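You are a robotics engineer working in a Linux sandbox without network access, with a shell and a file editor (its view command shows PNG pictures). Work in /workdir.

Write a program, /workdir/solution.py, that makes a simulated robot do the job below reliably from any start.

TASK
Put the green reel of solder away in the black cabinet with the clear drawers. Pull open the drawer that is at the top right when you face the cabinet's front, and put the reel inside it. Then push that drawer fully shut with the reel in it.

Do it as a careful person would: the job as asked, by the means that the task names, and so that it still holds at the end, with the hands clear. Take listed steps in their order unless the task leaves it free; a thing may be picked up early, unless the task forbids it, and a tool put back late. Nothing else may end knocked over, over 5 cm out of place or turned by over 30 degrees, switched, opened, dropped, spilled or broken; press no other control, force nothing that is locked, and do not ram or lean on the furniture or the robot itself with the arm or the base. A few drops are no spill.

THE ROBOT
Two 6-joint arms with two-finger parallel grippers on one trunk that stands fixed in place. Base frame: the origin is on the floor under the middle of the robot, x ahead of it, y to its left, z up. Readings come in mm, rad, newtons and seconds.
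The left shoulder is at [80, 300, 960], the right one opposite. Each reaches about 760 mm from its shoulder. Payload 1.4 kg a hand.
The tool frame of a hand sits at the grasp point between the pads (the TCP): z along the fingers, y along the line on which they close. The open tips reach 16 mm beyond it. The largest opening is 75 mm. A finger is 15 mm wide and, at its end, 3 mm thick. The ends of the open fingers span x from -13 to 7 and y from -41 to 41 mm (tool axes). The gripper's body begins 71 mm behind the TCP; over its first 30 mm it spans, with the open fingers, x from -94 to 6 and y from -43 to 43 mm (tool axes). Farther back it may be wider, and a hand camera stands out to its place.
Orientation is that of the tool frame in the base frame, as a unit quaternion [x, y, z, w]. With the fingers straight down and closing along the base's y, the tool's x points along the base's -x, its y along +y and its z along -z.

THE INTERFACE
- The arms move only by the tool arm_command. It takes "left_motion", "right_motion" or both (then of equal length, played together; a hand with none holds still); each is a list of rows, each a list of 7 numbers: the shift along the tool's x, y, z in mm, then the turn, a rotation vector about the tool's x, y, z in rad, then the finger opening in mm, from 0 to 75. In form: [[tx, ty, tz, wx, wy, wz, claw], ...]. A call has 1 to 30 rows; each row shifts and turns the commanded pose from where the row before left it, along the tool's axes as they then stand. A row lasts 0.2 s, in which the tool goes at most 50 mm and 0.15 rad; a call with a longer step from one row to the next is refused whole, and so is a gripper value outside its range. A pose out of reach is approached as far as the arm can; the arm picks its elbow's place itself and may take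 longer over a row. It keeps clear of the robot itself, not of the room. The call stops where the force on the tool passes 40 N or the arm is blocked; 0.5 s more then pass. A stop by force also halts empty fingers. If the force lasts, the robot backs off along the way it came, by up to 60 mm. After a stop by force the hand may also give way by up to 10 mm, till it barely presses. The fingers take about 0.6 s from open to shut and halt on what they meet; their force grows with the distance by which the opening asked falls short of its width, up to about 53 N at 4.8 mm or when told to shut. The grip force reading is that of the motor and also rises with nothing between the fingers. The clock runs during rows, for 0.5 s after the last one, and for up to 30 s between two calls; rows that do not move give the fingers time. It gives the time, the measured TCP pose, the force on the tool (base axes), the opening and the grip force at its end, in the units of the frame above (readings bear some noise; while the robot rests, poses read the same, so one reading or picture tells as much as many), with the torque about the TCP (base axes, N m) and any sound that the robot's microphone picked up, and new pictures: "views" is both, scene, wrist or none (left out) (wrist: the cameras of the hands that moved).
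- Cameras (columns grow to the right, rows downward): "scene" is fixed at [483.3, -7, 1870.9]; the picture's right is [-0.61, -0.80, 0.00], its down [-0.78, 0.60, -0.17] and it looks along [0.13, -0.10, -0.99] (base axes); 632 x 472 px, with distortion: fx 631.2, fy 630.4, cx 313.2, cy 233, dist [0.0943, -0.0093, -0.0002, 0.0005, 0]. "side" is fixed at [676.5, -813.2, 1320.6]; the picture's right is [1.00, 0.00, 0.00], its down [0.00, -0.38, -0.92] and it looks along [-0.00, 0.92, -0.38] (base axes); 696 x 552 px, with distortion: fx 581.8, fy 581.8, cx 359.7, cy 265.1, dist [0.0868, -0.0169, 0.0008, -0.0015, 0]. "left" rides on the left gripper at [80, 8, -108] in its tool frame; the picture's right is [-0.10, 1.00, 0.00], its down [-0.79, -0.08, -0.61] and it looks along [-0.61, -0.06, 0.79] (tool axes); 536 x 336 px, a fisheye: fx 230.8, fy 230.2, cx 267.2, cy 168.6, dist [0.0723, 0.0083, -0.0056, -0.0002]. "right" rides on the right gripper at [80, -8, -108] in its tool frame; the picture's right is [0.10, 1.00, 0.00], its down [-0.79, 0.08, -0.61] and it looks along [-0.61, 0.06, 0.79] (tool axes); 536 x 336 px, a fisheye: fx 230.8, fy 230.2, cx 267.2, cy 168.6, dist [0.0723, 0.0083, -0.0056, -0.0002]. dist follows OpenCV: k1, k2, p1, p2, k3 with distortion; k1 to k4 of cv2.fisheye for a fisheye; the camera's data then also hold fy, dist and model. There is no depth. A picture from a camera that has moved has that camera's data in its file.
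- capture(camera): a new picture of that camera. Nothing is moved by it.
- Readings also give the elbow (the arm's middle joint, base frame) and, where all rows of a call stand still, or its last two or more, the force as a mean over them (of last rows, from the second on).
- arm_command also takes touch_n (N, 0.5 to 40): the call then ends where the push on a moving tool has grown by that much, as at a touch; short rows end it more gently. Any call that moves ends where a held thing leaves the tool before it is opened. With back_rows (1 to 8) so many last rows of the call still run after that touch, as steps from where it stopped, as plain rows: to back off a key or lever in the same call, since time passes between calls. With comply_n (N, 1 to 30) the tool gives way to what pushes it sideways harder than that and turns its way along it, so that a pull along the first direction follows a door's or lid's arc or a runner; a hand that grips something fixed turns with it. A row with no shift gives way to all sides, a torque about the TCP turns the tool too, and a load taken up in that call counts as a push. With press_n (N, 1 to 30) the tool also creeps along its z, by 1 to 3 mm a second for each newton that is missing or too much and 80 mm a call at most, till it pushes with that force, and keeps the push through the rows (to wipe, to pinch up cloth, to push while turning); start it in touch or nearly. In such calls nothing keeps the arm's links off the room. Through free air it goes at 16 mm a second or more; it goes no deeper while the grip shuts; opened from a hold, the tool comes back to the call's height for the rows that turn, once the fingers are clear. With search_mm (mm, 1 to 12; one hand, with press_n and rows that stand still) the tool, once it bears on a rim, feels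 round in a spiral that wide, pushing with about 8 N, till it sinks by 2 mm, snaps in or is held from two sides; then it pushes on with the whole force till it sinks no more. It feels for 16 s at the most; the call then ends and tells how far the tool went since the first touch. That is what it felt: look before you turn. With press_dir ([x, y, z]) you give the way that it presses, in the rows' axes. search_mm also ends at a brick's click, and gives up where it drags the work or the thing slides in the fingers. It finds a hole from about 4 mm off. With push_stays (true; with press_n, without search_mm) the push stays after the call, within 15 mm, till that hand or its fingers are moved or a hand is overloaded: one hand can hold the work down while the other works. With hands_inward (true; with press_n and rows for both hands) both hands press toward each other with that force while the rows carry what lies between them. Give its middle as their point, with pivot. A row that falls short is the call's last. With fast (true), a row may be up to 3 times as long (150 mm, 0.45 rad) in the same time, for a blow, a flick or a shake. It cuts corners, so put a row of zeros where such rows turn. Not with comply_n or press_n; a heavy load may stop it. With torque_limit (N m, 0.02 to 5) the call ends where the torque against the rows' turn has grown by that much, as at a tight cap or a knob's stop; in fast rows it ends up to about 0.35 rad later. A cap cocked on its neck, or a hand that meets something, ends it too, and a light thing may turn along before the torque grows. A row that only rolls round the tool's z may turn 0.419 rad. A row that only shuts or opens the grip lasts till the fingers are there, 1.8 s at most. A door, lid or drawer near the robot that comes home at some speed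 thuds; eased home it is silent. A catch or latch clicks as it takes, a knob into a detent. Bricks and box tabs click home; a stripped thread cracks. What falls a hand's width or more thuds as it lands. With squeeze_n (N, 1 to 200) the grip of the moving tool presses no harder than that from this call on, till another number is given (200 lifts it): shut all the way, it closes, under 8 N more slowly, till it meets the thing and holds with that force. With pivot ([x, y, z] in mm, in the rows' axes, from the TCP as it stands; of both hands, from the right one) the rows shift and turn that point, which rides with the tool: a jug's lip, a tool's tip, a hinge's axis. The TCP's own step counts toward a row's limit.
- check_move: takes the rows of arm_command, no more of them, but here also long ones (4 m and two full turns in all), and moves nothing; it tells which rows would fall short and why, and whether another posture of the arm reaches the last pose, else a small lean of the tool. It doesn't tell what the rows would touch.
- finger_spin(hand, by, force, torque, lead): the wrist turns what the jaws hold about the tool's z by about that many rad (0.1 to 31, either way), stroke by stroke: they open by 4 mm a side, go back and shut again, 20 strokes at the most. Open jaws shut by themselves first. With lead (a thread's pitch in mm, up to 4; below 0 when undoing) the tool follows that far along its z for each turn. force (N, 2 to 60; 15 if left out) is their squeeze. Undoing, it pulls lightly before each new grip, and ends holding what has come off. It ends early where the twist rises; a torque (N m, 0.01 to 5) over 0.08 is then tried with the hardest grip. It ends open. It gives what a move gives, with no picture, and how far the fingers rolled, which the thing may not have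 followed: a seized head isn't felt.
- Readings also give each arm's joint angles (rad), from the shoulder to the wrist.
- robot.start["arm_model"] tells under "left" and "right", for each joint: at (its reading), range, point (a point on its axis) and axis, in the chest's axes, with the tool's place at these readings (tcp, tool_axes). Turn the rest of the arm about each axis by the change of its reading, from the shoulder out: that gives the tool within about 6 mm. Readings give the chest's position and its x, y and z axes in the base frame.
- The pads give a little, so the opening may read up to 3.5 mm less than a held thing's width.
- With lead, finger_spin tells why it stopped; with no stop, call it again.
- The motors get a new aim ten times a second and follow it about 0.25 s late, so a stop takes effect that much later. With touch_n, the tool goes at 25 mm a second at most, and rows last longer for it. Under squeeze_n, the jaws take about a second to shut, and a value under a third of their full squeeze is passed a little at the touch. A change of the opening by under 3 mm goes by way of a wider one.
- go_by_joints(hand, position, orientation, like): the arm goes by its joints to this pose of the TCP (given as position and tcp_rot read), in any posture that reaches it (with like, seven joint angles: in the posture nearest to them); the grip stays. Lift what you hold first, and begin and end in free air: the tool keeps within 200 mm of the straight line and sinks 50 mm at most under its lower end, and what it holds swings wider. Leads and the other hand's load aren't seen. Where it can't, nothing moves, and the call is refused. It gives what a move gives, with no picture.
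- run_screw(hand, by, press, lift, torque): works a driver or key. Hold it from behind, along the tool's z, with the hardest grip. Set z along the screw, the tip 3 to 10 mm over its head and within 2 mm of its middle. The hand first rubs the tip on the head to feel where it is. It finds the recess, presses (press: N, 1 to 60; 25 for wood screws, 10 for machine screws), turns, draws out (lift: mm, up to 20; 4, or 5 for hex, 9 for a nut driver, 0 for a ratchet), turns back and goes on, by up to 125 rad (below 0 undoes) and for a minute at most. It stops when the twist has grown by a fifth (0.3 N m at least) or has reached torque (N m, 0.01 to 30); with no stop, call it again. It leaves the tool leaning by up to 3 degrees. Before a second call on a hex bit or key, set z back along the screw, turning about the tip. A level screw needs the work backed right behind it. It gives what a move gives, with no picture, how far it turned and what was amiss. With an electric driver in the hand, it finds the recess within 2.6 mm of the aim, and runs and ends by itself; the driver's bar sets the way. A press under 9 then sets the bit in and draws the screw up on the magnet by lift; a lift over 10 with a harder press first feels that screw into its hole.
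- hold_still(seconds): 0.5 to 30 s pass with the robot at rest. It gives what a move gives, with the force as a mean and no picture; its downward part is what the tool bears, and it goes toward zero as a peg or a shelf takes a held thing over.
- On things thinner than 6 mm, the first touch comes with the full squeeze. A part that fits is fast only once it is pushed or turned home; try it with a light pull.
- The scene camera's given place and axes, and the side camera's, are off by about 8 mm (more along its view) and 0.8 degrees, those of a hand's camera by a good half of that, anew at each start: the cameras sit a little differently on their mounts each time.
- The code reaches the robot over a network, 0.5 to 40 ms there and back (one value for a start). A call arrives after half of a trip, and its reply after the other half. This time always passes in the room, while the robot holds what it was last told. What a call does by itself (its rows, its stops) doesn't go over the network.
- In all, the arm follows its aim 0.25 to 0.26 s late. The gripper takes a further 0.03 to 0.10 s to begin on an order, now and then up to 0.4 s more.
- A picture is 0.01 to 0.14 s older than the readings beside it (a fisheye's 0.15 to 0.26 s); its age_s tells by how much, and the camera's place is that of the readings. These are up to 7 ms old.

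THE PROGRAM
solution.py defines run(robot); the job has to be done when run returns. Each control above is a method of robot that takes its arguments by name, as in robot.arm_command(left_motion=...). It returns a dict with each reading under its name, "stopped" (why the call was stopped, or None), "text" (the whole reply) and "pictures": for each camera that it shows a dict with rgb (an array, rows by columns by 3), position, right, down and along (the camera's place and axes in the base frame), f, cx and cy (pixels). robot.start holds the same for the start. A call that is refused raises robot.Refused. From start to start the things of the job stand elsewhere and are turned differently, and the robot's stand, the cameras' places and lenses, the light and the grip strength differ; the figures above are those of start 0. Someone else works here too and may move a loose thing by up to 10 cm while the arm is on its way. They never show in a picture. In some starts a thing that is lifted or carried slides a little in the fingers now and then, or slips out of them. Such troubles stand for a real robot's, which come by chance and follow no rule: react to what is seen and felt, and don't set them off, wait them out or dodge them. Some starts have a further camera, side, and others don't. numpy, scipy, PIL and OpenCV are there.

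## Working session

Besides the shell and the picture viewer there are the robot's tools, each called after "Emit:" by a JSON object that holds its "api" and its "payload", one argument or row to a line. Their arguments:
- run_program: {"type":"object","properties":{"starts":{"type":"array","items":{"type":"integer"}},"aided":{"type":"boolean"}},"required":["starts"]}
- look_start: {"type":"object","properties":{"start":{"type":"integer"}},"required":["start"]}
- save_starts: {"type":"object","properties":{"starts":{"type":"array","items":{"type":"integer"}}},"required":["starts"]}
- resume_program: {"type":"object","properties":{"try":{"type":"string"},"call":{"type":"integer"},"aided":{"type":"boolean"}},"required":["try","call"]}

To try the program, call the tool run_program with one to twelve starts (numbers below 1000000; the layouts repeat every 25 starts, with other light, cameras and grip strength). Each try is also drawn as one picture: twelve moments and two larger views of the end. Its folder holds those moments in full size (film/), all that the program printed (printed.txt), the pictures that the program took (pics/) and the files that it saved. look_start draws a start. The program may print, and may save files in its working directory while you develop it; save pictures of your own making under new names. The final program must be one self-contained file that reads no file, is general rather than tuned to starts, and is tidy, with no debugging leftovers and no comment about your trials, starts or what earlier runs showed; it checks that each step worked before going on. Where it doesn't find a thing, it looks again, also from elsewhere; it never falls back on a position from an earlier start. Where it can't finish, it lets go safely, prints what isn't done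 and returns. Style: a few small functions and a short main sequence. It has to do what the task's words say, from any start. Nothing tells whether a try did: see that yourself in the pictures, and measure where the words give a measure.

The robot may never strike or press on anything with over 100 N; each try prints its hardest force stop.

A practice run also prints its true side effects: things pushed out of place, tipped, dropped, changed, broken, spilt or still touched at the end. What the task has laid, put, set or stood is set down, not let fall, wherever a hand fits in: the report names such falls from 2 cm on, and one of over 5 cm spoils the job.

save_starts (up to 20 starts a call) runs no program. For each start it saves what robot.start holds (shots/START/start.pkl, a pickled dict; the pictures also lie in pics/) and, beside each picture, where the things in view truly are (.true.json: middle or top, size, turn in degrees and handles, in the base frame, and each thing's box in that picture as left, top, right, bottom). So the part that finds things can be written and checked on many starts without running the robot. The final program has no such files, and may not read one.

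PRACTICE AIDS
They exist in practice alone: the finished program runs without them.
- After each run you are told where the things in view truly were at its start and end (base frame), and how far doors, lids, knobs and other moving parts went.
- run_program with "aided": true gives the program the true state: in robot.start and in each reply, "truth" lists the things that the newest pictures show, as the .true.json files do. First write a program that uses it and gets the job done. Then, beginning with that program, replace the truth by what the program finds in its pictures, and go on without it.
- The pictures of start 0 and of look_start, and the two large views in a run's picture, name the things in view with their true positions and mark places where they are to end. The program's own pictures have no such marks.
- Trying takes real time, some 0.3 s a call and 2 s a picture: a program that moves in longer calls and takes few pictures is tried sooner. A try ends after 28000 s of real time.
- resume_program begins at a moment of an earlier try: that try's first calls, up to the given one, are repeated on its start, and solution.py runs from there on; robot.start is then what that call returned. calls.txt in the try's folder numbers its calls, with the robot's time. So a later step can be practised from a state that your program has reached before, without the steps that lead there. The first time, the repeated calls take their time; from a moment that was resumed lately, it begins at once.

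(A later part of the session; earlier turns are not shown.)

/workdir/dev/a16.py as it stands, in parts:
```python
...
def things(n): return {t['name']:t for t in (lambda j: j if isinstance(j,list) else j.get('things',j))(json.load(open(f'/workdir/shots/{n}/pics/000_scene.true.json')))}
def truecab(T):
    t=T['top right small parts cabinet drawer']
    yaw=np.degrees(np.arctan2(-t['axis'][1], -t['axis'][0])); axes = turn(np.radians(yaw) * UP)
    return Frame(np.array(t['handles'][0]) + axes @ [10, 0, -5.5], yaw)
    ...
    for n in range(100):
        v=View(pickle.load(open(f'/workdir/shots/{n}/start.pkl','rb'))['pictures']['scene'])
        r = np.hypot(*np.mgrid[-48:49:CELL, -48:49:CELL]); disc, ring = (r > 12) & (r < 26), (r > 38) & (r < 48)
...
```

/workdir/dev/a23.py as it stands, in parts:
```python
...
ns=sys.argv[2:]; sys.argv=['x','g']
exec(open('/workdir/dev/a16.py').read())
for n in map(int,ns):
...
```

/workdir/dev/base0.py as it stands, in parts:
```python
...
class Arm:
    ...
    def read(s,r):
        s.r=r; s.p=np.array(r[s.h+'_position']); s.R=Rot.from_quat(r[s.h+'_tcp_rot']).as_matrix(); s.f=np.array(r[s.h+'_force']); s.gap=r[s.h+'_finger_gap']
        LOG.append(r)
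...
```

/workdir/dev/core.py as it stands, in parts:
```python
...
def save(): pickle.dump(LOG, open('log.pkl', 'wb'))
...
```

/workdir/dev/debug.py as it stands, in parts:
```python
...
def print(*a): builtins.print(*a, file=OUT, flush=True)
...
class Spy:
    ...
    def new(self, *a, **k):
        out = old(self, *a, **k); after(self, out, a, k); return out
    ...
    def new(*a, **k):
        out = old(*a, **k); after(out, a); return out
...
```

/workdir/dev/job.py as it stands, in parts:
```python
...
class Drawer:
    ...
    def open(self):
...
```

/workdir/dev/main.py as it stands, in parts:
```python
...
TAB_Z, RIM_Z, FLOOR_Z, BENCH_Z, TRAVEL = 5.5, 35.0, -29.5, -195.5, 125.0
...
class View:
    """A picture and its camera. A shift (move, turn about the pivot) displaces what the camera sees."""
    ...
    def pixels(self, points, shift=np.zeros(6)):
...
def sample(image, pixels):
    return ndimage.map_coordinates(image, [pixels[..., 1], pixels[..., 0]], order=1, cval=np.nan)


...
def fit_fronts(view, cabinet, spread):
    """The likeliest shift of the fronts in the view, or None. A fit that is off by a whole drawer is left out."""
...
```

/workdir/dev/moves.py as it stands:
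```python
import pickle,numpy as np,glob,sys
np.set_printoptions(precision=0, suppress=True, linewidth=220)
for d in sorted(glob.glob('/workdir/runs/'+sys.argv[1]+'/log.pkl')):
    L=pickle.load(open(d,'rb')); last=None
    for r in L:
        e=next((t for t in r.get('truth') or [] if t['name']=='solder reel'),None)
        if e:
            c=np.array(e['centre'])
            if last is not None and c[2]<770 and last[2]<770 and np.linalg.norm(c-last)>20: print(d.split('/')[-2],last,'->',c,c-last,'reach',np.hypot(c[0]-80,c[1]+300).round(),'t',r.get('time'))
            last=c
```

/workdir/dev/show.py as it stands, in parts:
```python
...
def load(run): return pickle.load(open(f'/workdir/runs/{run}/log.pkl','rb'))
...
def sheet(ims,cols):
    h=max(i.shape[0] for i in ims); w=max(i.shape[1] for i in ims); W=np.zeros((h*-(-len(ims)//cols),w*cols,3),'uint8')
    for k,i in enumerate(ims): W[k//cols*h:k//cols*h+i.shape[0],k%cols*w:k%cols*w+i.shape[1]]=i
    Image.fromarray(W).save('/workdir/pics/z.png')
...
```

Emit:
{"api": "run_program", "payload": {
  "starts": [13,0,18,21,24,1,17,19],
  "aided": true
}}

```text
start 13: the program ran to its end; ended at 251 s after 84 calls; force stops 0; side effects: none; picture: runs/024_start13/film.png
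truly, at the start (base frame, mm): top right small parts cabinet drawer middle [860.0, -73.0, 925.0], slid to 0.0 (shut 0.0, open 125.0); solder reel middle [669.0, -181.0, 754.0], turned 168.0 degrees; top right small parts cabinet drawer inside top [862.0, -73.0, 906.0], turned -90.0 degrees; tester's TEST key middle [474.0, 357.0, 764.0], slid to -0.0 (shut 0.0, open 2.0); cell tester's contact clip middle [465.0, 383.0, 770.0], turned to -0.0 degrees (shut 0.0, open 100.0); cell tester middle [495.0, 380.0, 754.0], turned -96.0 degrees; pencil middle [270.0, 250.0, 744.0], turned -90.0 degrees; steel parts dish middle [520.0, 200.0, 761.0], turned -90.0 degrees; rechargeable cell middle [488.0, 475.0, 742.0], turned -66.0 degrees; rechargeable cell middle [529.0, 448.0, 742.0], turned -116.0 degrees; insulating tape middle [445.0, 90.0, 749.0], turned -90.0 degrees; small circuit board middle [450.0, 520.0, 744.0], turned -83.0 degrees; cross screwdriver middle [660.0, 330.0, 755.0], turned -6.0 degrees; cell charger's contact clip middle [600.0, 475.0, 770.0], turned to -0.0 degrees (shut 0.0, open 100.0); small circuit board middle [542.0, 518.0, 744.0], turned -89.0 degrees; pliers middle [658.0, 178.0, 748.0], turned -81.0 degrees
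truly, at the end (base frame, mm): top right small parts cabinet drawer middle [860.0, -73.0, 925.0], slid to -0.0 (shut 0.0, open 125.0); solder reel middle [741.0, -125.0, 754.0], turned 166.0 degrees; tester's TEST key middle [474.0, 357.0, 764.0], slid to -0.0 (shut 0.0, open 2.0); cell tester's contact clip middle [465.0, 383.0, 770.0], turned to -0.0 degrees (shut 0.0, open 100.0); cell tester middle [495.0, 380.0, 754.0], turned -96.0 degrees; pencil middle [270.0, 250.0, 744.0], turned -90.0 degrees; steel parts dish middle [520.0, 200.0, 761.0], turned -90.0 degrees; rechargeable cell middle [488.0, 475.0, 742.0], turned -66.0 degrees; rechargeable cell middle [529.0, 448.0, 742.0], turned -116.0 degrees; insulating tape middle [445.0, 90.0, 749.0], turned -90.0 degrees; small circuit board middle [450.0, 520.0, 744.0], turned -83.0 degrees; cross screwdriver middle [660.0, 330.0, 755.0], turned -6.0 degrees; cell charger's contact clip middle [600.0, 475.0, 770.0], turned to -0.0 degrees (shut 0.0, open 100.0); small circuit board middle [542.0, 518.0, 744.0], turned -89.0 degrees; pliers middle [658.0, 178.0, 748.0], turned -81.0 degrees; cell charger middle [641.0, 475.0, 757.0], turned -90.0 degrees
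truly, parts that move: top right small parts cabinet drawer slides from 0 (shut) to 125 (open) mm: 0 at the start, 0 to 124.8 on the way, -0 at the end; tester's TEST key slides from 0 (shut) to 2 (open) mm: -0 at the start, -0 to -0 on the way, -0 at the end; cell tester's contact clip turns from 0 (shut) to 100 (open) degrees: -0 at the start, -0 to -0 on the way, -0 at the end; cell charger's contact clip turns from 0 (shut) to 100 (open) degrees: -0 at the start, -0 to -0 on the way, -0 at the end; top third small parts cabinet drawer slides from 0 (shut) to 125 (open) mm: 0 at the start, 0 to 0 on the way, 0 at the end; middle right small parts cabinet drawer slides from 0 (shut) to 125 (open) mm: 0 at the start, 0 to 0 on the way, 0 at the end; middle third small parts cabinet drawer slides from 0 (shut) to 125 (open) mm: 0 at the start, 0 to 0 on the way, 0 at the end; bottom right small parts cabinet drawer slides from 0 (shut) to 125 (open) mm: 0 at the start, 0 to 0 on the way, 0 at the end

start 0: the program ran to its end; ended at 195 s after 69 calls; force stops 0; side effects: none; picture: runs/024_start0/film.png
truly, at the start (base frame, mm): top right small parts cabinet drawer middle [860.0, -73.0, 925.0], slid to 0.0 (shut 0.0, open 125.0); solder reel middle [689.0, -197.0, 754.0], turned 175.0 degrees; tester's TEST key middle [474.0, 357.0, 764.0], slid to -0.0 (shut 0.0, open 2.0); cell tester's contact clip middle [465.0, 383.0, 770.0], turned to -0.0 degrees (shut 0.0, open 100.0); cell tester middle [495.0, 380.0, 754.0], turned -96.0 degrees; pencil middle [270.0, 250.0, 744.0], turned -90.0 degrees; steel parts dish middle [520.0, 200.0, 761.0], turned -90.0 degrees; rechargeable cell middle [488.0, 475.0, 742.0], turned -66.0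 degrees; rechargeable cell middle [529.0, 448.0, 742.0], turned -116.0 degrees; insulating tape middle [445.0, 90.0, 749.0], turned -90.0 degrees; small circuit board middle [450.0, 520.0, 744.0], turned -83.0 degrees; cross screwdriver middle [660.0, 330.0, 755.0], turned -6.0 degrees; cell charger's contact clip middle [600.0, 475.0, 770.0], turned to -0.0 degrees (shut 0.0, open 100.0); small circuit board middle [542.0, 518.0, 744.0], turned -89.0 degrees; parts bin middle [540.0, -50.0, 802.0], turned -90.0 degrees; pliers middle [658.0, 178.0, 748.0], turned -81.0 degrees
truly, at the end (base frame, mm): top right small parts cabinet drawer middle [860.0, -73.0, 925.0], slid to -0.0 (shut 0.0, open 125.0); solder reel middle [851.0, -65.0, 920.0], turned 144.0 degrees; top right small parts cabinet drawer inside top [862.0, -73.0, 906.0], turned -90.0 degrees; tester's TEST key middle [474.0, 357.0, 764.0], slid to -0.0 (shut 0.0, open 2.0); cell tester's contact clip middle [465.0, 383.0, 770.0], turned to -0.0 degrees (shut 0.0, open 100.0); cell tester middle [495.0, 380.0, 754.0], turned -96.0 degrees; pencil middle [270.0, 250.0, 744.0], turned -90.0 degrees; steel parts dish middle [520.0, 200.0, 761.0], turned -90.0 degrees; rechargeable cell middle [488.0, 475.0, 742.0], turned -66.0 degrees; rechargeable cell middle [529.0, 448.0, 742.0], turned -116.0 degrees; insulating tape middle [445.0, 90.0, 749.0], turned -90.0 degrees; small circuit board middle [450.0, 520.0, 744.0], turned -83.0 degrees; cross screwdriver middle [660.0, 330.0, 755.0], turned -6.0 degrees; cell charger's contact clip middle [600.0, 475.0, 770.0], turned to -0.0 degrees (shut 0.0, open 100.0); small circuit board middle [542.0, 518.0, 744.0], turned -89.0 degrees; pliers middle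 [658.0, 178.0, 748.0], turned -81.0 degrees
truly, parts that move: top right small parts cabinet drawer slides from 0 (shut) to 125 (open) mm: 0 at the start, 0 to 124.8 on the way, -0 at the end; tester's TEST key slides from 0 (shut) to 2 (open) mm: -0 at the start, -0 to -0 on the way, -0 at the end; cell tester's contact clip turns from 0 (shut) to 100 (open) degrees: -0 at the start, -0 to -0 on the way, -0 at the end; cell charger's contact clip turns from 0 (shut) to 100 (open) degrees: -0 at the start, -0 to -0 on the way, -0 at the end; top third small parts cabinet drawer slides from 0 (shut) to 125 (open) mm: 0 at the start, 0 to 0 on the way, 0 at the end; middle right small parts cabinet drawer slides from 0 (shut) to 125 (open) mm: 0 at the start, 0 to 0 on the way, 0 at the end; middle third small parts cabinet drawer slides from 0 (shut) to 125 (open) mm: 0 at the start, 0 to 0 on the way, 0 at the end; bottom right small parts cabinet drawer slides from 0 (shut) to 125 (open) mm: 0 at the start, 0 to 0 on the way, 0 at the end

start 18: the program ran to its end; ended at 162 s after 55 calls; force stops 0; side effects: none; picture: runs/024_start18/film.png
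truly, at the start (base frame, mm): top right small parts cabinet drawer middle [860.0, -73.0, 925.0], slid to 0.0 (shut 0.0, open 125.0); solder reel middle [682.0, -173.0, 754.0], turned -72.0 degrees; tester's TEST key middle [474.0, 357.0, 764.0], slid to -0.0 (shut 0.0, open 2.0); cell tester's contact clip middle [465.0, 383.0, 770.0], turned to -0.0 degrees (shut 0.0, open 100.0); cell tester middle [495.0, 380.0, 754.0], turned -96.0 degrees; pencil middle [270.0, 250.0, 744.0], turned -90.0 degrees; steel parts dish middle [520.0, 200.0, 761.0], turned -90.0 degrees; rechargeable cell middle [488.0, 475.0, 742.0], turned -66.0 degrees; rechargeable cell middle [529.0, 448.0, 742.0], turned -116.0 degrees; insulating tape middle [445.0, 90.0, 749.0], turned -90.0 degrees; small circuit board middle [450.0, 520.0, 744.0], turned -83.0 degrees; cross screwdriver middle [660.0, 330.0, 755.0], turned -6.0 degrees; cell charger's contact clip middle [600.0, 475.0, 770.0], turned to -0.0 degrees (shut 0.0, open 100.0); small circuit board middle [542.0, 518.0, 744.0], turned -89.0 degrees; pliers middle [658.0, 178.0, 748.0], turned -81.0 degrees; parts bin middle [540.0, -50.0, 802.0], turned -90.0 degrees
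truly, at the end (base frame, mm): top right small parts cabinet drawer middle [860.0, -73.0, 925.0], slid to -0.0 (shut 0.0, open 125.0); solder reel middle [738.0, -126.0, 754.0], turned -74.0 degrees; tester's TEST key middle [474.0, 357.0, 764.0], slid to -0.0 (shut 0.0, open 2.0); cell tester's contact clip middle [465.0, 383.0, 770.0], turned to -0.0 degrees (shut 0.0, open 100.0); cell tester middle [495.0, 380.0, 754.0], turned -96.0 degrees; pencil middle [270.0, 250.0, 744.0], turned -90.0 degrees; steel parts dish middle [520.0, 200.0, 761.0], turned -90.0 degrees; rechargeable cell middle [488.0, 475.0, 742.0], turned -66.0 degrees; rechargeable cell middle [529.0, 448.0, 742.0], turned -116.0 degrees; insulating tape middle [445.0, 90.0, 749.0], turned -90.0 degrees; small circuit board middle [450.0, 520.0, 744.0], turned -83.0 degrees; cross screwdriver middle [660.0, 330.0, 755.0], turned -6.0 degrees; cell charger's contact clip middle [600.0, 475.0, 770.0], turned to -0.0 degrees (shut 0.0, open 100.0); small circuit board middle [542.0, 518.0, 744.0], turned -89.0 degrees; pliers middle [658.0, 178.0, 748.0], turned -81.0 degrees; cell charger middle [641.0, 475.0, 757.0], turned -90.0 degrees
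truly, parts that move: top right small parts cabinet drawer slides from 0 (shut) to 125 (open) mm: 0 at the start, 0 to 124.8 on the way, -0 at the end; tester's TEST key slides from 0 (shut) to 2 (open) mm: -0 at the start, -0 to -0 on the way, -0 at the end; cell tester's contact clip turns from 0 (shut) to 100 (open) degrees: -0 at the start, -0 to -0 on the way, -0 at the end; cell charger's contact clip turns from 0 (shut) to 100 (open) degrees: -0 at the start, -0 to -0 on the way, -0 at the end; top third small parts cabinet drawer slides from 0 (shut) to 125 (open) mm: 0 at the start, 0 to 0 on the way, 0 at the end; middle right small parts cabinet drawer slides from 0 (shut) to 125 (open) mm: 0 at the start, 0 to 0 on the way, 0 at the end; middle third small parts cabinet drawer slides from 0 (shut) to 125 (open) mm: 0 at the start, 0 to 0 on the way, 0 at the end; bottom right small parts cabinet drawer slides from 0 (shut) to 125 (open) mm: 0 at the start, 0 to 0 on the way, 0 at the end

start 21: the program ran to its end; ended at 277 s after 98 calls; force stops 0; side effects: none; picture: runs/024_start21/film.png
truly, at the start (base frame, mm): top right small parts cabinet drawer middle [860.0, -73.0, 925.0], slid to 0.0 (shut 0.0, open 125.0); solder reel middle [683.0, -182.0, 754.0], turned -102.0 degrees; tester's TEST key middle [474.0, 357.0, 764.0], slid to -0.0 (shut 0.0, open 2.0); cell tester's contact clip middle [465.0, 383.0, 770.0], turned to -0.0 degrees (shut 0.0, open 100.0); cell tester middle [495.0, 380.0, 754.0], turned -96.0 degrees; pencil middle [270.0, 250.0, 744.0], turned -90.0 degrees; steel parts dish middle [520.0, 200.0, 761.0], turned -90.0 degrees; rechargeable cell middle [488.0, 475.0, 742.0], turned -66.0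 degrees; rechargeable cell middle [529.0, 448.0, 742.0], turned -116.0 degrees; insulating tape middle [445.0, 90.0, 749.0], turned -90.0 degrees; small circuit board middle [450.0, 520.0, 744.0], turned -83.0 degrees; cross screwdriver middle [660.0, 330.0, 755.0], turned -6.0 degrees; cell charger's contact clip middle [600.0, 475.0, 770.0], turned to -0.0 degrees (shut 0.0, open 100.0); small circuit board middle [542.0, 518.0, 744.0], turned -89.0 degrees; parts bin middle [540.0, -50.0, 802.0], turned -90.0 degrees; pliers middle [658.0, 178.0, 748.0], turned -81.0 degrees
truly, at the end (base frame, mm): top right small parts cabinet drawer middle [860.0, -73.0, 925.0], slid to -0.0 (shut 0.0, open 125.0); solder reel middle [838.0, -75.0, 920.0], turned -103.0 degrees; tester's TEST key middle [474.0, 357.0, 764.0], slid to -0.0 (shut 0.0, open 2.0); cell tester's contact clip middle [465.0, 383.0, 770.0], turned to -0.0 degrees (shut 0.0, open 100.0); cell tester middle [495.0, 380.0, 754.0], turned -96.0 degrees; pencil middle [270.0, 250.0, 744.0], turned -90.0 degrees; steel parts dish middle [520.0, 200.0, 761.0], turned -90.0 degrees; rechargeable cell middle [488.0, 475.0, 742.0], turned -66.0 degrees; rechargeable cell middle [529.0, 448.0, 742.0], turned -116.0 degrees; insulating tape middle [445.0, 90.0, 749.0], turned -90.0 degrees; small circuit board middle [450.0, 520.0, 744.0], turned -83.0 degrees; cross screwdriver middle [660.0, 330.0, 755.0], turned -6.0 degrees; cell charger's contact clip middle [600.0, 475.0, 770.0], turned to -0.0 degrees (shut 0.0, open 100.0); small circuit board middle [542.0, 518.0, 744.0], turned -89.0 degrees; pliers middle [658.0, 178.0, 748.0], turned -81.0 degrees; cell charger middle [641.0, 475.0, 757.0], turned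 -90.0 degrees
truly, parts that move: top right small parts cabinet drawer slides from 0 (shut) to 125 (open) mm: 0 at the start, 0 to 124.8 on the way, -0 at the end; tester's TEST key slides from 0 (shut) to 2 (open) mm: -0 at the start, -0 to -0 on the way, -0 at the end; cell tester's contact clip turns from 0 (shut) to 100 (open) degrees: -0 at the start, -0 to -0 on the way, -0 at the end; cell charger's contact clip turns from 0 (shut) to 100 (open) degrees: -0 at the start, -0 to -0 on the way, -0 at the end; top third small parts cabinet drawer slides from 0 (shut) to 125 (open) mm: 0 at the start, 0 to 0 on the way, 0 at the end; middle right small parts cabinet drawer slides from 0 (shut) to 125 (open) mm: 0 at the start, 0 to 0 on the way, 0 at the end; middle third small parts cabinet drawer slides from 0 (shut) to 125 (open) mm: 0 at the start, 0 to 0 on the way, 0 at the end; bottom right small parts cabinet drawer slides from 0 (shut) to 125 (open) mm: 0 at the start, 0 to 0 on the way, 0 at the end

start 24: the program ran to its end; ended at 258 s after 87 calls; force stops 0; side effects: none; picture: runs/024_start24/film.png
truly, at the start (base frame, mm): top right small parts cabinet drawer middle [860.0, -73.0, 925.0], slid to 0.0 (shut 0.0, open 125.0); solder reel middle [687.0, -187.0, 754.0], turned 178.0 degrees; tester's TEST key middle [474.0, 357.0, 764.0], slid to -0.0 (shut 0.0, open 2.0); cell tester's contact clip middle [465.0, 383.0, 770.0], turned to -0.0 degrees (shut 0.0, open 100.0); cell tester middle [495.0, 380.0, 754.0], turned -96.0 degrees; pencil middle [270.0, 250.0, 744.0], turned -90.0 degrees; steel parts dish middle [520.0, 200.0, 761.0], turned -90.0 degrees; rechargeable cell middle [488.0, 475.0, 742.0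], turned -66.0 degrees; rechargeable cell middle [529.0, 448.0, 742.0], turned -116.0 degrees; insulating tape middle [445.0, 90.0, 749.0], turned -90.0 degrees; small circuit board middle [450.0, 520.0, 744.0], turned -83.0 degrees; cross screwdriver middle [660.0, 330.0, 755.0], turned -6.0 degrees; cell charger's contact clip middle [600.0, 475.0, 770.0], turned to -0.0 degrees (shut 0.0, open 100.0); small circuit board middle [542.0, 518.0, 744.0], turned -89.0 degrees; pliers middle [658.0, 178.0, 748.0], turned -81.0 degrees; parts bin middle [540.0, -50.0, 802.0], turned -90.0 degrees
truly, at the end (base frame, mm): top right small parts cabinet drawer middle [860.0, -73.0, 925.0], slid to 0.0 (shut 0.0, open 125.0); solder reel middle [707.0, -107.0, 754.0], turned 178.0 degrees; tester's TEST key middle [474.0, 357.0, 764.0], slid to -0.0 (shut 0.0, open 2.0); cell tester's contact clip middle [465.0, 383.0, 770.0], turned to -0.0 degrees (shut 0.0, open 100.0); cell tester middle [495.0, 380.0, 754.0], turned -96.0 degrees; pencil middle [270.0, 250.0, 744.0], turned -90.0 degrees; steel parts dish middle [520.0, 200.0, 761.0], turned -90.0 degrees; rechargeable cell middle [488.0, 475.0, 742.0], turned -66.0 degrees; rechargeable cell middle [529.0, 448.0, 742.0], turned -116.0 degrees; insulating tape middle [445.0, 90.0, 749.0], turned -90.0 degrees; small circuit board middle [450.0, 520.0, 744.0], turned -83.0 degrees; cross screwdriver middle [660.0, 330.0, 755.0], turned -6.0 degrees; cell charger's contact clip middle [600.0, 475.0, 770.0], turned to -0.0 degrees (shut 0.0, open 100.0); small circuit board middle [542.0, 518.0, 744.0], turned -89.0 degrees; pliers middle [658.0, 178.0, 748.0], turned -81.0 degrees; cell charger middle [641.0, 475.0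, 757.0], turned -90.0 degrees
truly, parts that move: top right small parts cabinet drawer slides from 0 (shut) to 125 (open) mm: 0 at the start, 0 to 124.8 on the way, 0 at the end; tester's TEST key slides from 0 (shut) to 2 (open) mm: -0 at the start, -0 to -0 on the way, -0 at the end; cell tester's contact clip turns from 0 (shut) to 100 (open) degrees: -0 at the start, -0 to -0 on the way, -0 at the end; cell charger's contact clip turns from 0 (shut) to 100 (open) degrees: -0 at the start, -0 to -0 on the way, -0 at the end; top third small parts cabinet drawer slides from 0 (shut) to 125 (open) mm: 0 at the start, 0 to 0 on the way, 0 at the end; middle right small parts cabinet drawer slides from 0 (shut) to 125 (open) mm: 0 at the start, 0 to 0 on the way, 0 at the end; middle third small parts cabinet drawer slides from 0 (shut) to 125 (open) mm: 0 at the start, 0 to 0 on the way, 0 at the end; bottom right small parts cabinet drawer slides from 0 (shut) to 125 (open) mm: 0 at the start, 0 to 0 on the way, 0 at the end

start 1: the program ran to its end; ended at 198 s after 68 calls; force stops 0; side effects: none; picture: runs/024_start1/film.png
truly, at the start (base frame, mm): top right small parts cabinet drawer middle [860.0, -173.0, 925.0], slid to 0.0 (shut 0.0, open 125.0); solder reel middle [684.0, -280.0, 754.0], turned 153.0 degrees; cell tester's contact clip middle [465.0, 283.0, 770.0], turned to -0.0 degrees (shut 0.0, open 100.0); tester's TEST key middle [474.0, 257.0, 764.0], slid to -0.0 (shut 0.0, open 2.0); cell tester middle [495.0, 280.0, 754.0], turned -96.0 degrees; rechargeable cell middle [488.0, 375.0, 742.0], turned -66.0 degrees; small circuit board middle [450.0, 420.0, 744.0], turned -83.0 degrees; rechargeable cell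 middle [529.0, 348.0, 742.0], turned -116.0 degrees; small circuit board middle [542.0, 418.0, 744.0], turned -89.0 degrees; parts bin middle [540.0, -150.0, 802.0], turned -90.0 degrees; pencil middle [270.0, 150.0, 744.0], turned -90.0 degrees; cell charger's contact clip middle [600.0, 375.0, 770.0], turned to -0.0 degrees (shut 0.0, open 100.0); steel parts dish middle [520.0, 100.0, 761.0], turned -90.0 degrees; used adapter board middle [270.0, -100.0, 744.0], turned -90.0 degrees; cell charger middle [641.0, 375.0, 757.0], turned -90.0 degrees; used adapter board middle [595.0, -135.0, 748.0], turned -104.0 degrees
truly, at the end (base frame, mm): top right small parts cabinet drawer middle [860.0, -173.0, 925.0], slid to 0.2 (shut 0.0, open 125.0); solder reel middle [837.0, -171.0, 920.0], turned 122.0 degrees; top right small parts cabinet drawer inside top [861.0, -173.0, 906.0], turned -90.0 degrees; cell tester's contact clip middle [465.0, 283.0, 770.0], turned to -0.0 degrees (shut 0.0, open 100.0); tester's TEST key middle [474.0, 257.0, 764.0], slid to -0.0 (shut 0.0, open 2.0); cell tester middle [495.0, 280.0, 754.0], turned -96.0 degrees; rechargeable cell middle [488.0, 375.0, 742.0], turned -66.0 degrees; small circuit board middle [450.0, 420.0, 744.0], turned -83.0 degrees; rechargeable cell middle [529.0, 348.0, 742.0], turned -116.0 degrees; small circuit board middle [542.0, 418.0, 744.0], turned -89.0 degrees; pencil middle [270.0, 150.0, 744.0], turned -90.0 degrees; cell charger's contact clip middle [600.0, 375.0, 770.0], turned to -0.0 degrees (shut 0.0, open 100.0); steel parts dish middle [520.0, 100.0, 761.0], turned -90.0 degrees; cell charger middle [641.0, 375.0, 757.0], turned -90.0 degrees; cross screwdriver middle [660.0, 230.0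, 755.0], turned -6.0 degrees; reflow plate's knob middle [645.0, 482.0, 765.0], turned to 0.0 degrees (shut 0.0, open 120.0)
truly, parts that move: top right small parts cabinet drawer slides from 0 (shut) to 125 (open) mm: 0 at the start, 0 to 124.8 on the way, 0.2 at the end; cell tester's contact clip turns from 0 (shut) to 100 (open) degrees: -0 at the start, -0 to -0 on the way, -0 at the end; tester's TEST key slides from 0 (shut) to 2 (open) mm: -0 at the start, -0 to -0 on the way, -0 at the end; cell charger's contact clip turns from 0 (shut) to 100 (open) degrees: -0 at the start, -0 to -0 on the way, -0 at the end; reflow plate's knob turns from 0 (shut) to 120 (open) degrees: 0 at the start, 0 to 0 on the way, 0 at the end; top third small parts cabinet drawer slides from 0 (shut) to 125 (open) mm: 0 at the start, 0 to 0 on the way, 0 at the end; middle right small parts cabinet drawer slides from 0 (shut) to 125 (open) mm: 0 at the start, 0 to 0 on the way, 0 at the end; middle third small parts cabinet drawer slides from 0 (shut) to 125 (open) mm: 0 at the start, 0 to 0 on the way, 0 at the end

start 17: the program ran to its end; ended at 205 s after 71 calls; force stops 0; side effects: none; picture: runs/024_start17/film.png
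truly, at the start (base frame, mm): top right small parts cabinet drawer middle [769.0, -165.0, 925.0], slid to 0.0 (shut 0.0, open 125.0); solder reel middle [559.0, -111.0, 754.0], turned -104.0 degrees; top right small parts cabinet drawer inside top [770.0, -166.0, 906.0], turned -135.0 degrees; used adapter board middle [403.0, 304.0, 744.0], turned -135.0 degrees; insulating tape middle [590.0, 244.0, 749.0], turned -135.0 degrees; pencil middle [580.0, 481.0, 744.0], turned -135.0 degrees; box of wood screws middle [668.0, -251.0, 766.0], turned -51.0 degrees; parts bin middle [559.0, 78.0, 802.0], turned -135.0 degrees; steel parts dish middle [721.0, 269.0, 761.0], turned -135.0 degrees; used adapter board middle [608.0, 49.0, 748.0], turned -149.0 degrees; used adapter board middle [607.0, 1.0, 748.0], turned -127.0 degrees; middle right small parts cabinet drawer middle [769.0, -165.0, 848.0], slid to 0.0 (shut 0.0, open 125.0); bottom right small parts cabinet drawer middle [769.0, -165.0, 770.0], slid to 0.0 (shut 0.0, open 125.0); pliers middle [803.0, 156.0, 748.0], turned -126.0 degrees
truly, at the end (base frame, mm): top right small parts cabinet drawer middle [769.0, -165.0, 925.0], slid to -0.0 (shut 0.0, open 125.0); solder reel middle [760.0, -161.0, 920.0], turned -109.0 degrees; top right small parts cabinet drawer inside top [770.0, -166.0, 906.0], turned -135.0 degrees; used adapter board middle [403.0, 304.0, 744.0], turned -135.0 degrees; insulating tape middle [590.0, 244.0, 749.0], turned -135.0 degrees; pencil middle [580.0, 481.0, 744.0], turned -135.0 degrees; parts bin middle [559.0, 78.0, 802.0], turned -135.0 degrees; steel parts dish middle [721.0, 269.0, 761.0], turned -135.0 degrees; used adapter board middle [608.0, 49.0, 748.0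], turned -149.0 degrees; box of wood screws middle [668.0, -251.0, 766.0], turned -51.0 degrees; used adapter board middle [607.0, 1.0, 748.0], turned -127.0 degrees; pliers middle [803.0, 156.0, 748.0], turned -126.0 degrees
truly, parts that move: top right small parts cabinet drawer slides from 0 (shut) to 125 (open) mm: 0 at the start, 0 to 124.8 on the way, -0 at the end; middle right small parts cabinet drawer slides from 0 (shut) to 125 (open) mm: 0 at the start, 0 to 0 on the way, 0 at the end; bottom right small parts cabinet drawer slides from 0 (shut) to 125 (open) mm: 0 at the start, 0 to 0 on the way, 0 at the end; top third small parts cabinet drawer slides from 0 (shut) to 125 (open) mm: 0 at the start, 0 to 0 on the way, 0 at the end; middle third small parts cabinet drawer slides from 0 (shut) to 125 (open) mm: 0 at the start, 0 to 0 on the way, 0 at the end; top second small parts cabinet drawer slides from 0 (shut) to 125 (open) mm: 0 at the start, 0 to 0 on the way, 0 at the end; bottom third small parts cabinet drawer slides from 0 (shut) to 125 (open) mm: 0 at the start, 0 to 0 on the way, 0 at the end; middle second small parts cabinet drawer slides from 0 (shut) to 125 (open) mm: 0 at the start, 0 to 0 on the way, 0 at the end

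start 19: the program ran to its end; ended at 209 s after 72 calls; force stops 0; side effects: none; picture: runs/024_start19/film.png
truly, at the start (base frame, mm): top right small parts cabinet drawer middle [769.0, -165.0, 925.0], slid to 0.0 (shut 0.0, open 125.0); solder reel middle [566.0, -125.0, 754.0], turned 147.0 degrees; top right small parts cabinet drawer inside top [770.0, -166.0, 906.0], turned -135.0 degrees; used adapter board middle [403.0, 304.0, 744.0], turned -135.0 degrees; insulating tape middle [590.0, 244.0, 749.0], turned -135.0 degrees; pencil middle [580.0, 481.0, 744.0], turned -135.0 degrees; parts bin middle [559.0, 78.0, 802.0], turned -135.0 degrees; box of wood screws middle [668.0, -251.0, 766.0], turned -51.0 degrees; steel parts dish middle [721.0, 269.0, 761.0], turned -135.0 degrees; used adapter board middle [608.0, 49.0, 748.0], turned -149.0 degrees; used adapter board middle [607.0, 1.0, 748.0], turned -127.0 degrees; middle right small parts cabinet drawer middle [769.0, -165.0, 848.0], slid to 0.0 (shut 0.0, open 125.0); bottom right small parts cabinet drawer middle [769.0, -165.0, 770.0], slid to 0.0 (shut 0.0, open 125.0); tester's TEST key middle [800.0, 412.0, 764.0], slid to -0.0 (shut 0.0, open 2.0); pliers middle [803.0, 156.0, 748.0], turned -126.0 degrees
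truly, at the end (base frame, mm): top right small parts cabinet drawer middle [769.0, -165.0, 925.0], slid to -0.0 (shut 0.0, open 125.0); solder reel middle [769.0, -153.0, 920.0], turned 136.0 degrees; top right small parts cabinet drawer inside top [770.0, -166.0, 906.0], turned -135.0 degrees; used adapter board middle [403.0, 304.0, 744.0], turned -135.0 degrees; insulating tape middle [590.0, 244.0, 749.0], turned -135.0 degrees; pencil middle [580.0, 481.0, 744.0], turned -135.0 degrees; parts bin middle [559.0, 78.0, 802.0], turned -135.0 degrees; steel parts dish middle [721.0, 269.0, 761.0], turned -135.0 degrees; used adapter board middle [608.0, 49.0, 748.0], turned -149.0 degrees; used adapter board middle [607.0, 1.0, 748.0], turned -127.0 degrees; box of wood screws middle [668.0, -251.0, 766.0], turned -51.0 degrees; tester's TEST key middle [800.0, 412.0, 764.0], slid to -0.0 (shut 0.0, open 2.0); pliers middle [803.0, 156.0, 748.0], turned -126.0 degrees
truly, parts that move: top right small parts cabinet drawer slides from 0 (shut) to 125 (open) mm: 0 at the start, 0 to 124.8 on the way, -0 at the end; middle right small parts cabinet drawer slides from 0 (shut) to 125 (open) mm: 0 at the start, 0 to 0 on the way, 0 at the end; bottom right small parts cabinet drawer slides from 0 (shut) to 125 (open) mm: 0 at the start, 0 to 0 on the way, 0 at the end; tester's TEST key slides from 0 (shut) to 2 (open) mm: -0 at the start, -0 to -0 on the way, -0 at the end; top third small parts cabinet drawer slides from 0 (shut) to 125 (open) mm: 0 at the start, 0 to 0 on the way, 0 at the end; middle third small parts cabinet drawer slides from 0 (shut) to 125 (open) mm: 0 at the start, 0 to 0 on the way, 0 at the end; top second small parts cabinet drawer slides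 from 0 (shut) to 125 (open) mm: 0 at the start, 0 to 0 on the way, 0 at the end; bottom third small parts cabinet drawer slides from 0 (shut) to 125 (open) mm: 0 at the start, 0 to 0 on the way, 0 at the end
```

```bash
cd /workdir; python3 dev/moves.py '024_*' | cut -c1-160; for s in 13 18 24 21; do echo == $s; grep -E '^(FOUND|PU|LAID|PICK|STOW|STICK|Not|Done|PLAN)|stop|^reel.*False' runs/024_start$s/out.txt | sed -e 's/lag \[[^]]*\]//' | cut -c1-200; done
```

```text
024_start13 [ 669. -181.  754.] -> [ 741. -125.  754.] [72. 56.  0.] reach 684.0 t 95.6
024_start18 [ 682. -173.  754.] -> [ 738. -126.  754.] [56. 47.  0.] reach 681.0 t 92.0
024_start21 [ 684. -183.  754.] -> [ 656. -204.  754.] [-28. -21.   0.] reach 584.0 t 105.3
024_start24 [ 687. -187.  754.] -> [ 707. -107.  754.] [20. 80.  0.] reach 656.0 t 95.7
== 13
FOUND [-117.9 -107.2 -167.5] true (array([-118. , -108. , -181.5]), 0)
 t43.3 p [747.2 -82.1 946.3] [21. 90.] e50 miss [-4.9  0.5 -1.5]  f [1. 1. 0.] gap 44.1 | 0.0 ([669, -181, 754], 0) stopped in row 7 (right hand): the force on the tool changed by as much as was asked
PULLED True touch [-28.6   1.3   6. ]
FOUND [-117.9 -107.2 -167.5] true (array([-118. , -108. , -181.5]), 0)
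PLAN (array([50.6, 52. ]), array([ -88.9, -108.1,  135. ]), 16, 55)
reel 33 False 0.43 0.88 shift [0. 0. 0.] offset [-21.7 -16.3  20.1] twist [-1.6 -2.8 -0.1] p [ 636.  -211.2  798. ]
PICKED False
FOUND [ -46.8  -55.  -167.5] true (array([ -46. ,  -52. , -181.5]), 0)
PLAN None
STOWED False (array([ -46. ,  -52. , -181.5]), 0)
 t135.6 p [742.  -78.4 949.2] [21. 90.] e53 miss [-5.   1.4  0.8]  f [ 3.  1. -1.] gap 44.1 | 13.4 ([741, -125, 754], 0) stopped in row 6 (right hand): the force on the tool changed by as much as was 
PUSHED False
 t179.8 p [748.3 -80.1 947.3] [22. 90.] e49 miss [-5.2  1.   0. ]  f [ 2.  1. -1.] gap 43.9 | 7.1 ([741, -125, 754], 0) stopped in row 7 (right hand): the force on the tool changed by as much as was a
PUSHED True
STICKS True
 t227.0 p [757.  -84.2 947.3] [21. 90.] e43 miss [-2.6 -2.1  0. ]  f [-3. -1.  1.] gap 43.7 | -0.0 ([741, -125, 754], 0) heard: click stopped in row 8 (right hand): the force on the tool changed by as
PUSHED True
STICKS False
FOUND [ -46.9  -52.  -167.5] true (array([ -46. ,  -52. , -181.5]), 0)
PLAN None
PLAN (array([40.6, 52. ]), array([-106.4,  -91. ,  135. ]), 13, 56)
Not done: the reel is not in the drawer, and is out of sight or out of reach.
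== 18
FOUND [-101.2  -96.7 -167.5] true (array([-105. , -100. , -181.5]), 0)
 t44.8 p [777.7 -59.6 941.3] [21. 91.] e52 miss [-3.8  1.5  0.1]  f [2. 1. 0.] gap 44.1 | -0.0 ([682, -173, 754], 0) stopped in row 8 (right hand): the force on the tool changed by as much as was aske
PULLED True touch [-21.9   0.6   5.6]
FOUND [-104.3  -99.6 -167.5] true (array([-105. , -100. , -181.5]), 0)
PLAN (array([52.2, 52. ]), array([ -85.8, -110.6,  135. ]), 11, 56)
reel 32 False 0.28 0.89 shift [0. 0. 0.] offset [19.9  2.9 18.7] twist [-4.1 -0.1  3.9] p [ 653.6 -222.5  841.1]
PICKED False
FOUND [ -70.4  -64.5 -167.5] true (array([ -49. ,  -53. , -181.5]), 0)
PLAN None
STOWED False (array([ -49. ,  -53. , -181.5]), 0)
 t138.4 p [777.5 -58.  943.8] [22. 90.] e52 miss [-1.   1.7  0. ]  f [-1.  0. -0.] gap 43.6 | -0.0 ([738, -126, 754], 0) heard: click stopped in row 9 (right hand): the force on the tool changed by as
PUSHED True
STICKS False
FOUND [ -45.9  -47.1 -167.5] true (array([ -49. ,  -53. , -181.5]), 0)
PLAN None
PLAN (array([42.4, 52. ]), array([-103.4,  -94.4,  135. ]), 6, 55)
Not done: the reel is not in the drawer, and is out of sight or out of reach.
== 24
FOUND [ -99.3 -107.  -167.5] true (array([-100. , -114. , -181.5]), 0)
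 t43.3 p [747.1 -48.8 935.8] [24. 90.] e53 miss [-5.3  0.3  0.7]  f [ 8.  3. -1.] gap 43.9 | 0.0 ([687, -187, 754], 0) stopped in row 6 (right hand): the force on the tool changed by as much as was as
PULLED True touch [-29.5   0.3   6. ]
FOUND [ -99.3 -110.  -167.5] true (array([-100. , -114. , -181.5]), 0)
PLAN (array([27.9, 52. ]), array([-123.7,  -65.5,  135. ]), 14, 63)
reel 33 False 0.32 0.89 shift [0. 0. 0.] offset [-18.3  23.6   9.3] twist [-1.2 -0.9  0.7] p [ 649.2 -173.2  787.7]
PICKED False
FOUND [ -87.4  -35.  -167.5] true (array([ -80. ,  -34. , -181.5]), 0)
PLAN None
STOWED False (array([ -80. ,  -34. , -181.5]), 0)
 t142.1 p [742.9 -47.3 938.3] [25. 90.] e55 miss [-5.5  0.5  0.7]  f [3. 2. 0.] gap 43.7 | 13.8 ([707, -107, 754], 0) stopped in row 7 (right hand): the force on the tool changed by as much as was ask
PUSHED False
 t186.6 p [748.  -48.5 936.7] [24. 90.] e52 miss [-5.5  0.5  1.5]  f [-0.  0. -0.] gap 43.5 | 9.3 ([707, -107, 754], 0) stopped in row 6 (right hand): the force on the tool changed by as much as was a
PUSHED True
STICKS True
 t233.3 p [754.4 -47.2 936.8] [24. 90.] e48 miss [-5.2  1.8  0.2]  f [ 1. -0. -0.] gap 43.7 | 0.0 ([707, -107, 754], 0) heard: click stopped in row 6 (right hand): the force on the tool changed by as 
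PUSHED True
STICKS False
FOUND [ -78.5  -26.  -167.5] true (array([ -80. ,  -34. , -181.5]), 0)
PLAN None
PLAN (array([28.2, 52. ]), array([-123.4,  -66.1,  135. ]), 11, 54)
Not done: the reel is not in the drawer, and is out of sight or out of reach.
== 21
FOUND [-102.5 -107.4 -167.5] true (array([-104. , -109. , -181.5]), 0)
 t45.5 p [772.2 -56.7 940.8] [22. 90.] e53 miss [-3.7  0.4 -0.8]  f [ 5.  2. -2.] gap 44.2 | 0.0 ([683, -182, 754], 0) stopped in row 7 (right hand): the force on the tool changed by as much as was as
PULLED True touch [-21.2  -0.2   6. ]
FOUND [-102.5 -107.4 -167.5] true (array([-104. , -109. , -181.5]), 0)
PLAN (array([47., 52.]), array([ -95.4, -102.5,  135. ]), 17, 54)
 t105.3 p [ 628.5 -230.5  852.5] [47. 52.] e78 miss [ 35.1  40.4 -52.1]  f [-7.  1.  0.] gap 28.9 | 124.3 ([656, -204, 754], 0) stopped in row 16 (right hand): the held thing left the tool; the comman
PICKED False
FOUND [-126.8 -128.2 -167.5] true (array([-131. , -131. , -181.5]), 0)
PLAN (array([30.6, 52. ]), array([-120.5,  -71.3,  135. ]), 30, 79)
 t146.9 p [ 665.2 -188.5  871.7] [31. 52.] e74 miss [  1.3  -0.1 -32.9]  f [-4.  0.  0.] gap 27.9 | 124.3 ([647, -206, 754], 0) stopped in row 15 (right hand): the held thing left the tool; the comman
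PICKED False
FOUND [-135.8 -131.1 -167.5] true (array([-140. , -133. , -181.5]), 0)
PLAN (array([10.5, 42. ]), array([-68.8, -12.7, 135. ]), 26, 73)
PICKED True
LAID True
STOWED True (array([-69. ,  -2. , -15.5]), 0)
 t258.4 p [774.3 -56.8 942.1] [22. 90.] e52 miss [-5.4  0.8  1.4]  f [0. 0. 0.] gap 44.5 | -0.0 ([838, -75, 920], 0) stopped in row 7 (right hand): the force on the tool changed by as much as was aske
PUSHED True
STICKS False
Done: the reel is in the top right drawer, and the drawer is shut.
```

View /workdir/runs/024_start24/film.png

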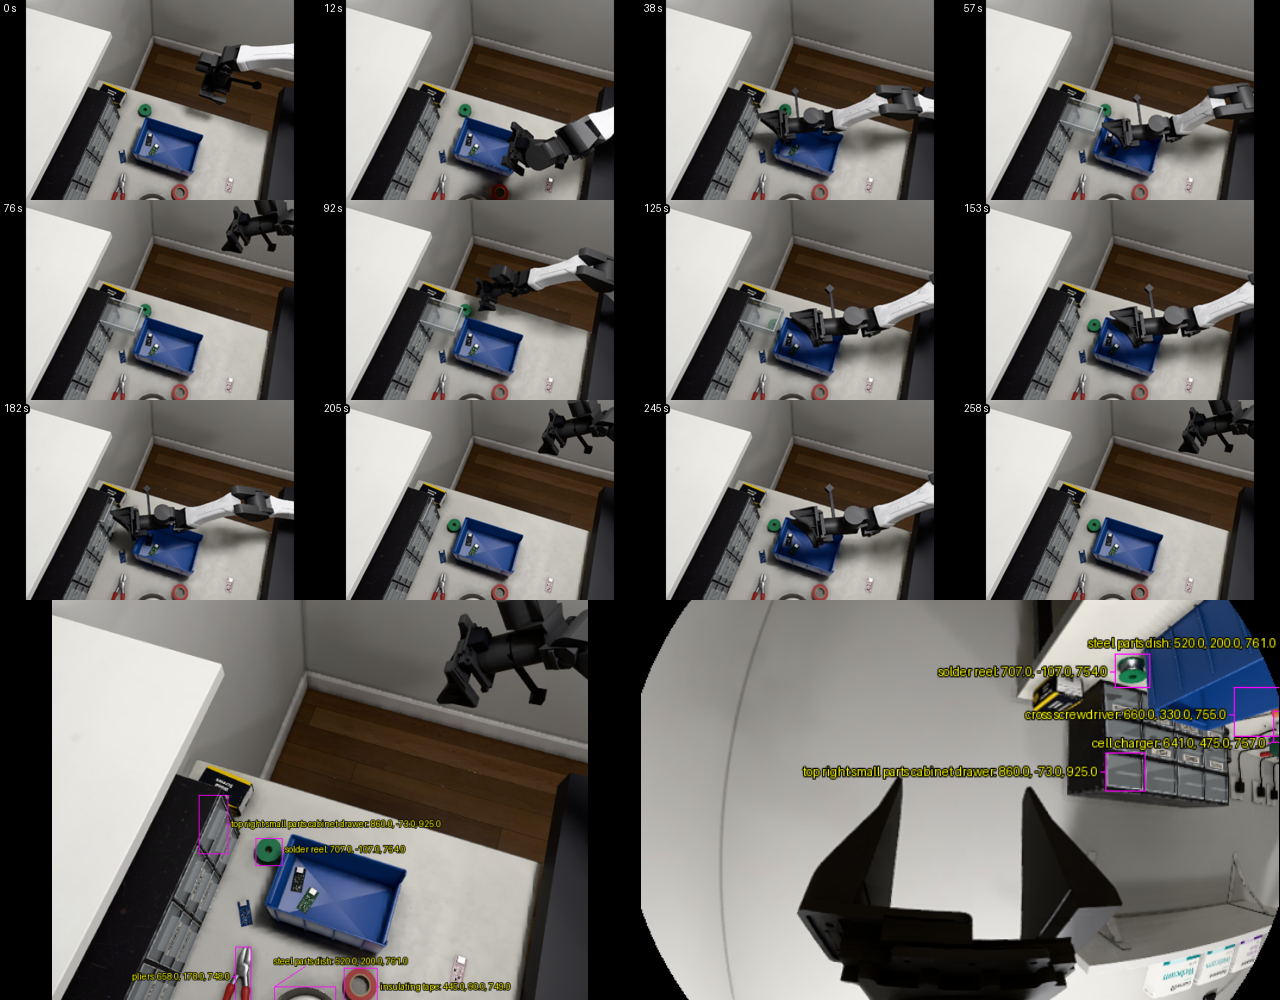

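```bash
cd /workdir; python3 - <<'E'
from PIL import Image
import glob
a=Image.open('start0/pics/000_side.png').convert('RGB').crop((120,180,560,460)).resize((880,560),Image.LANCZOS)
b=Image.open('shots/0/pics/000_scene.png').convert('RGB').crop((150,60,470,340)).resize((640,560),Image.LANCZOS)
W=Image.new('RGB',(1520,560)); W.paste(a,(0,0)); W.paste(b,(880,0)); W.save('pics/z.png')
E
python3 - <<'E'
import json
for n in (0,1,3):
  for f in ('scene','right'):
    for t in json.load(open(f'/workdir/shots/{n}/pics/000_{f}.true.json'))['things']:
        if any(k in t['name'] for k in ('bin','screws','adapter')): print(n,t['name'],t['centre'],t.get('size'),t.get('yaw'))
E
```

```text
0 top right small parts cabinet drawer [860.0, -73.0, 925.0] None None
0 parts bin [540.0, -50.0, 802.0] [150.0, 235.0, 125.0] -90.0
0 top right small parts cabinet drawer [860.0, -73.0, 925.0] None None
0 parts bin [540.0, -50.0, 802.0] [150.0, 235.0, 125.0] -90.0
1 top right small parts cabinet drawer [860.0, -173.0, 925.0] None None
1 parts bin [540.0, -150.0, 802.0] [150.0, 235.0, 125.0] -90.0
1 used adapter board [270.0, -100.0, 744.0] [52.0, 24.0, 8.0] -90.0
1 used adapter board [595.0, -135.0, 748.0] [52.0, 24.0, 8.0] -104.0
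1 top right small parts cabinet drawer [860.0, -173.0, 925.0] None None
1 parts bin [540.0, -150.0, 802.0] [150.0, 235.0, 125.0] -90.0
1 used adapter board [270.0, -100.0, 744.0] [52.0, 24.0, 8.0] -90.0
1 used adapter board [595.0, -135.0, 748.0] [52.0, 24.0, 8.0] -104.0
3 top right small parts cabinet drawer [769.0, -165.0, 925.0] None NoneTraceback (most recent call last):
  File "<stdin>", line 5, in <module>
KeyError: 'centre'
```

View /workdir/pics/z.png

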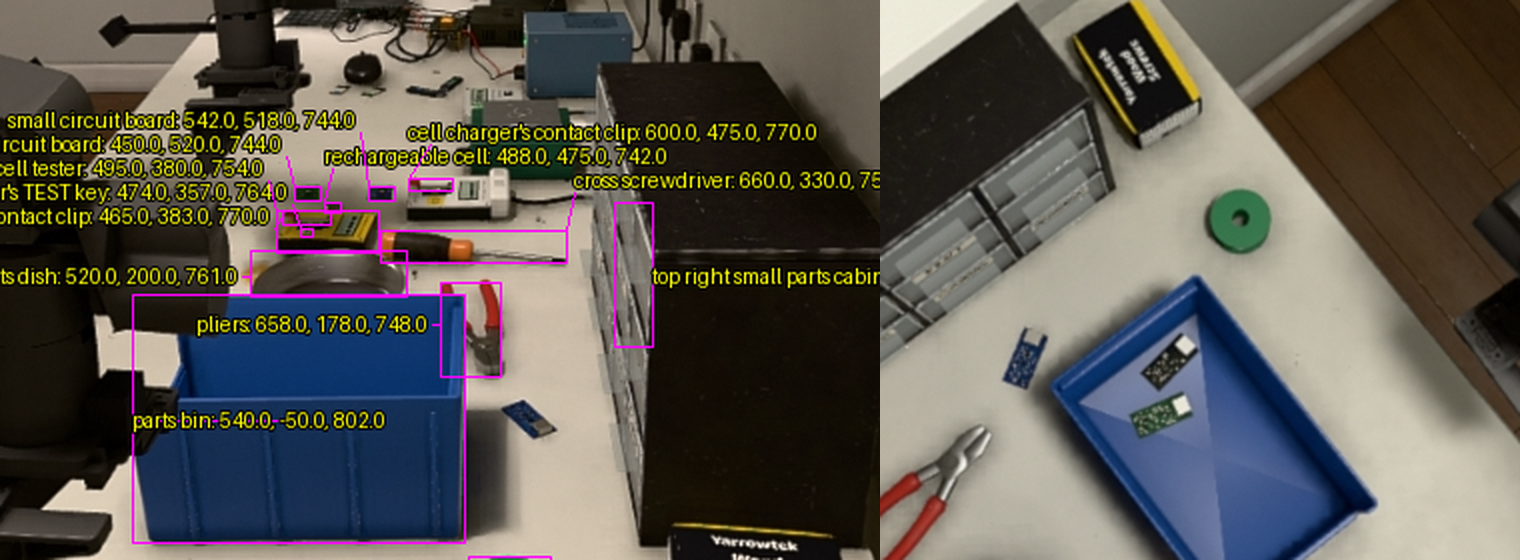

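```bash
cd /workdir; python3 dev/moves.py '0*' | cut -c1-160 | awk '!s[$2$3$4$5$6$7$8$9$10]++'; cat > dev/a24.py <<'E'
import sys
sys.argv=['x','g']
exec(open('/workdir/dev/a16.py').read())
ims=[]
for n in (0,3):
    st=pickle.load(open(f'/workdir/shots/{n}/start.pkl','rb')); T=things(n); cab=truecab(T)
    v=View(st['pictures']['scene']); v.pivot=cab.origin; sh=fit_fronts(v,cab,np.array([20,20,20,.015,.015,.05]))
    g=np.moveaxis(np.mgrid[130:-480:-0.8,300:-260:-0.8],0,2)
    P=cab.origin+np.dstack([g,np.full(g.shape[:2],BENCH_Z)])@cab.axes.T
    px=v.pixels(P,sh); im=np.nan_to_num(np.dstack([sample(v.rgb[...,c],px) for c in range(3)])).astype('uint8').copy()
    for x in range(100,-480,-50):
        r=int((130-x)/0.8); im[r,::4]=(255,0,0); cv2.putText(im,str(x),(2,r),0,.4,(255,0,0))
    for y in range(300,-260,-50):
        c=int((300-y)/0.8); im[::4,c]=(255,0,0); cv2.putText(im,str(y),(c,12),0,.4,(255,0,0))
    ims.append(im)
sheet(ims,2)
E
python3 dev/a24.py
```

```text
013_start0 [ 689. -197.  754.] -> [ 740. -223.  754.] [ 51. -26.   0.] reach 664.0 t 55.0
014_start11 [ 660. -277.  754.] -> [ 730. -318.  754.] [ 70. -41.   0.] reach 650.0 t 90.6
014_start29 [ 533. -115.  754.] -> [499. -61. 754.] [-34.  54.   0.] reach 482.0 t 100.7
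015_start7 [ 556. -107.  754.] -> [622. -95. 754.] [66. 12.  0.] reach 579.0 t 101.3
022_start15 [ 655. -197.  754.] -> [ 585. -180.  754.] [-70.  17.   0.] reach 519.0 t 171.1
023_start10 [ 571. -120.  754.] -> [ 629. -100.  754.] [58. 20.  0.] reach 584.0 t 103.5
023_start10 [629. -99. 754.] -> [ 600. -118.  754.] [-29. -19.   0.] reach 551.0 t 148.2
024_start13 [ 669. -181.  754.] -> [ 741. -125.  754.] [72. 56.  0.] reach 684.0 t 95.6
024_start18 [ 682. -173.  754.] -> [ 738. -126.  754.] [56. 47.  0.] reach 681.0 t 92.0
024_start21 [ 684. -183.  754.] -> [ 656. -204.  754.] [-28. -21.   0.] reach 584.0 t 105.3
024_start24 [ 687. -187.  754.] -> [ 707. -107.  754.] [20. 80.  0.] reach 656.0 t 95.7
```

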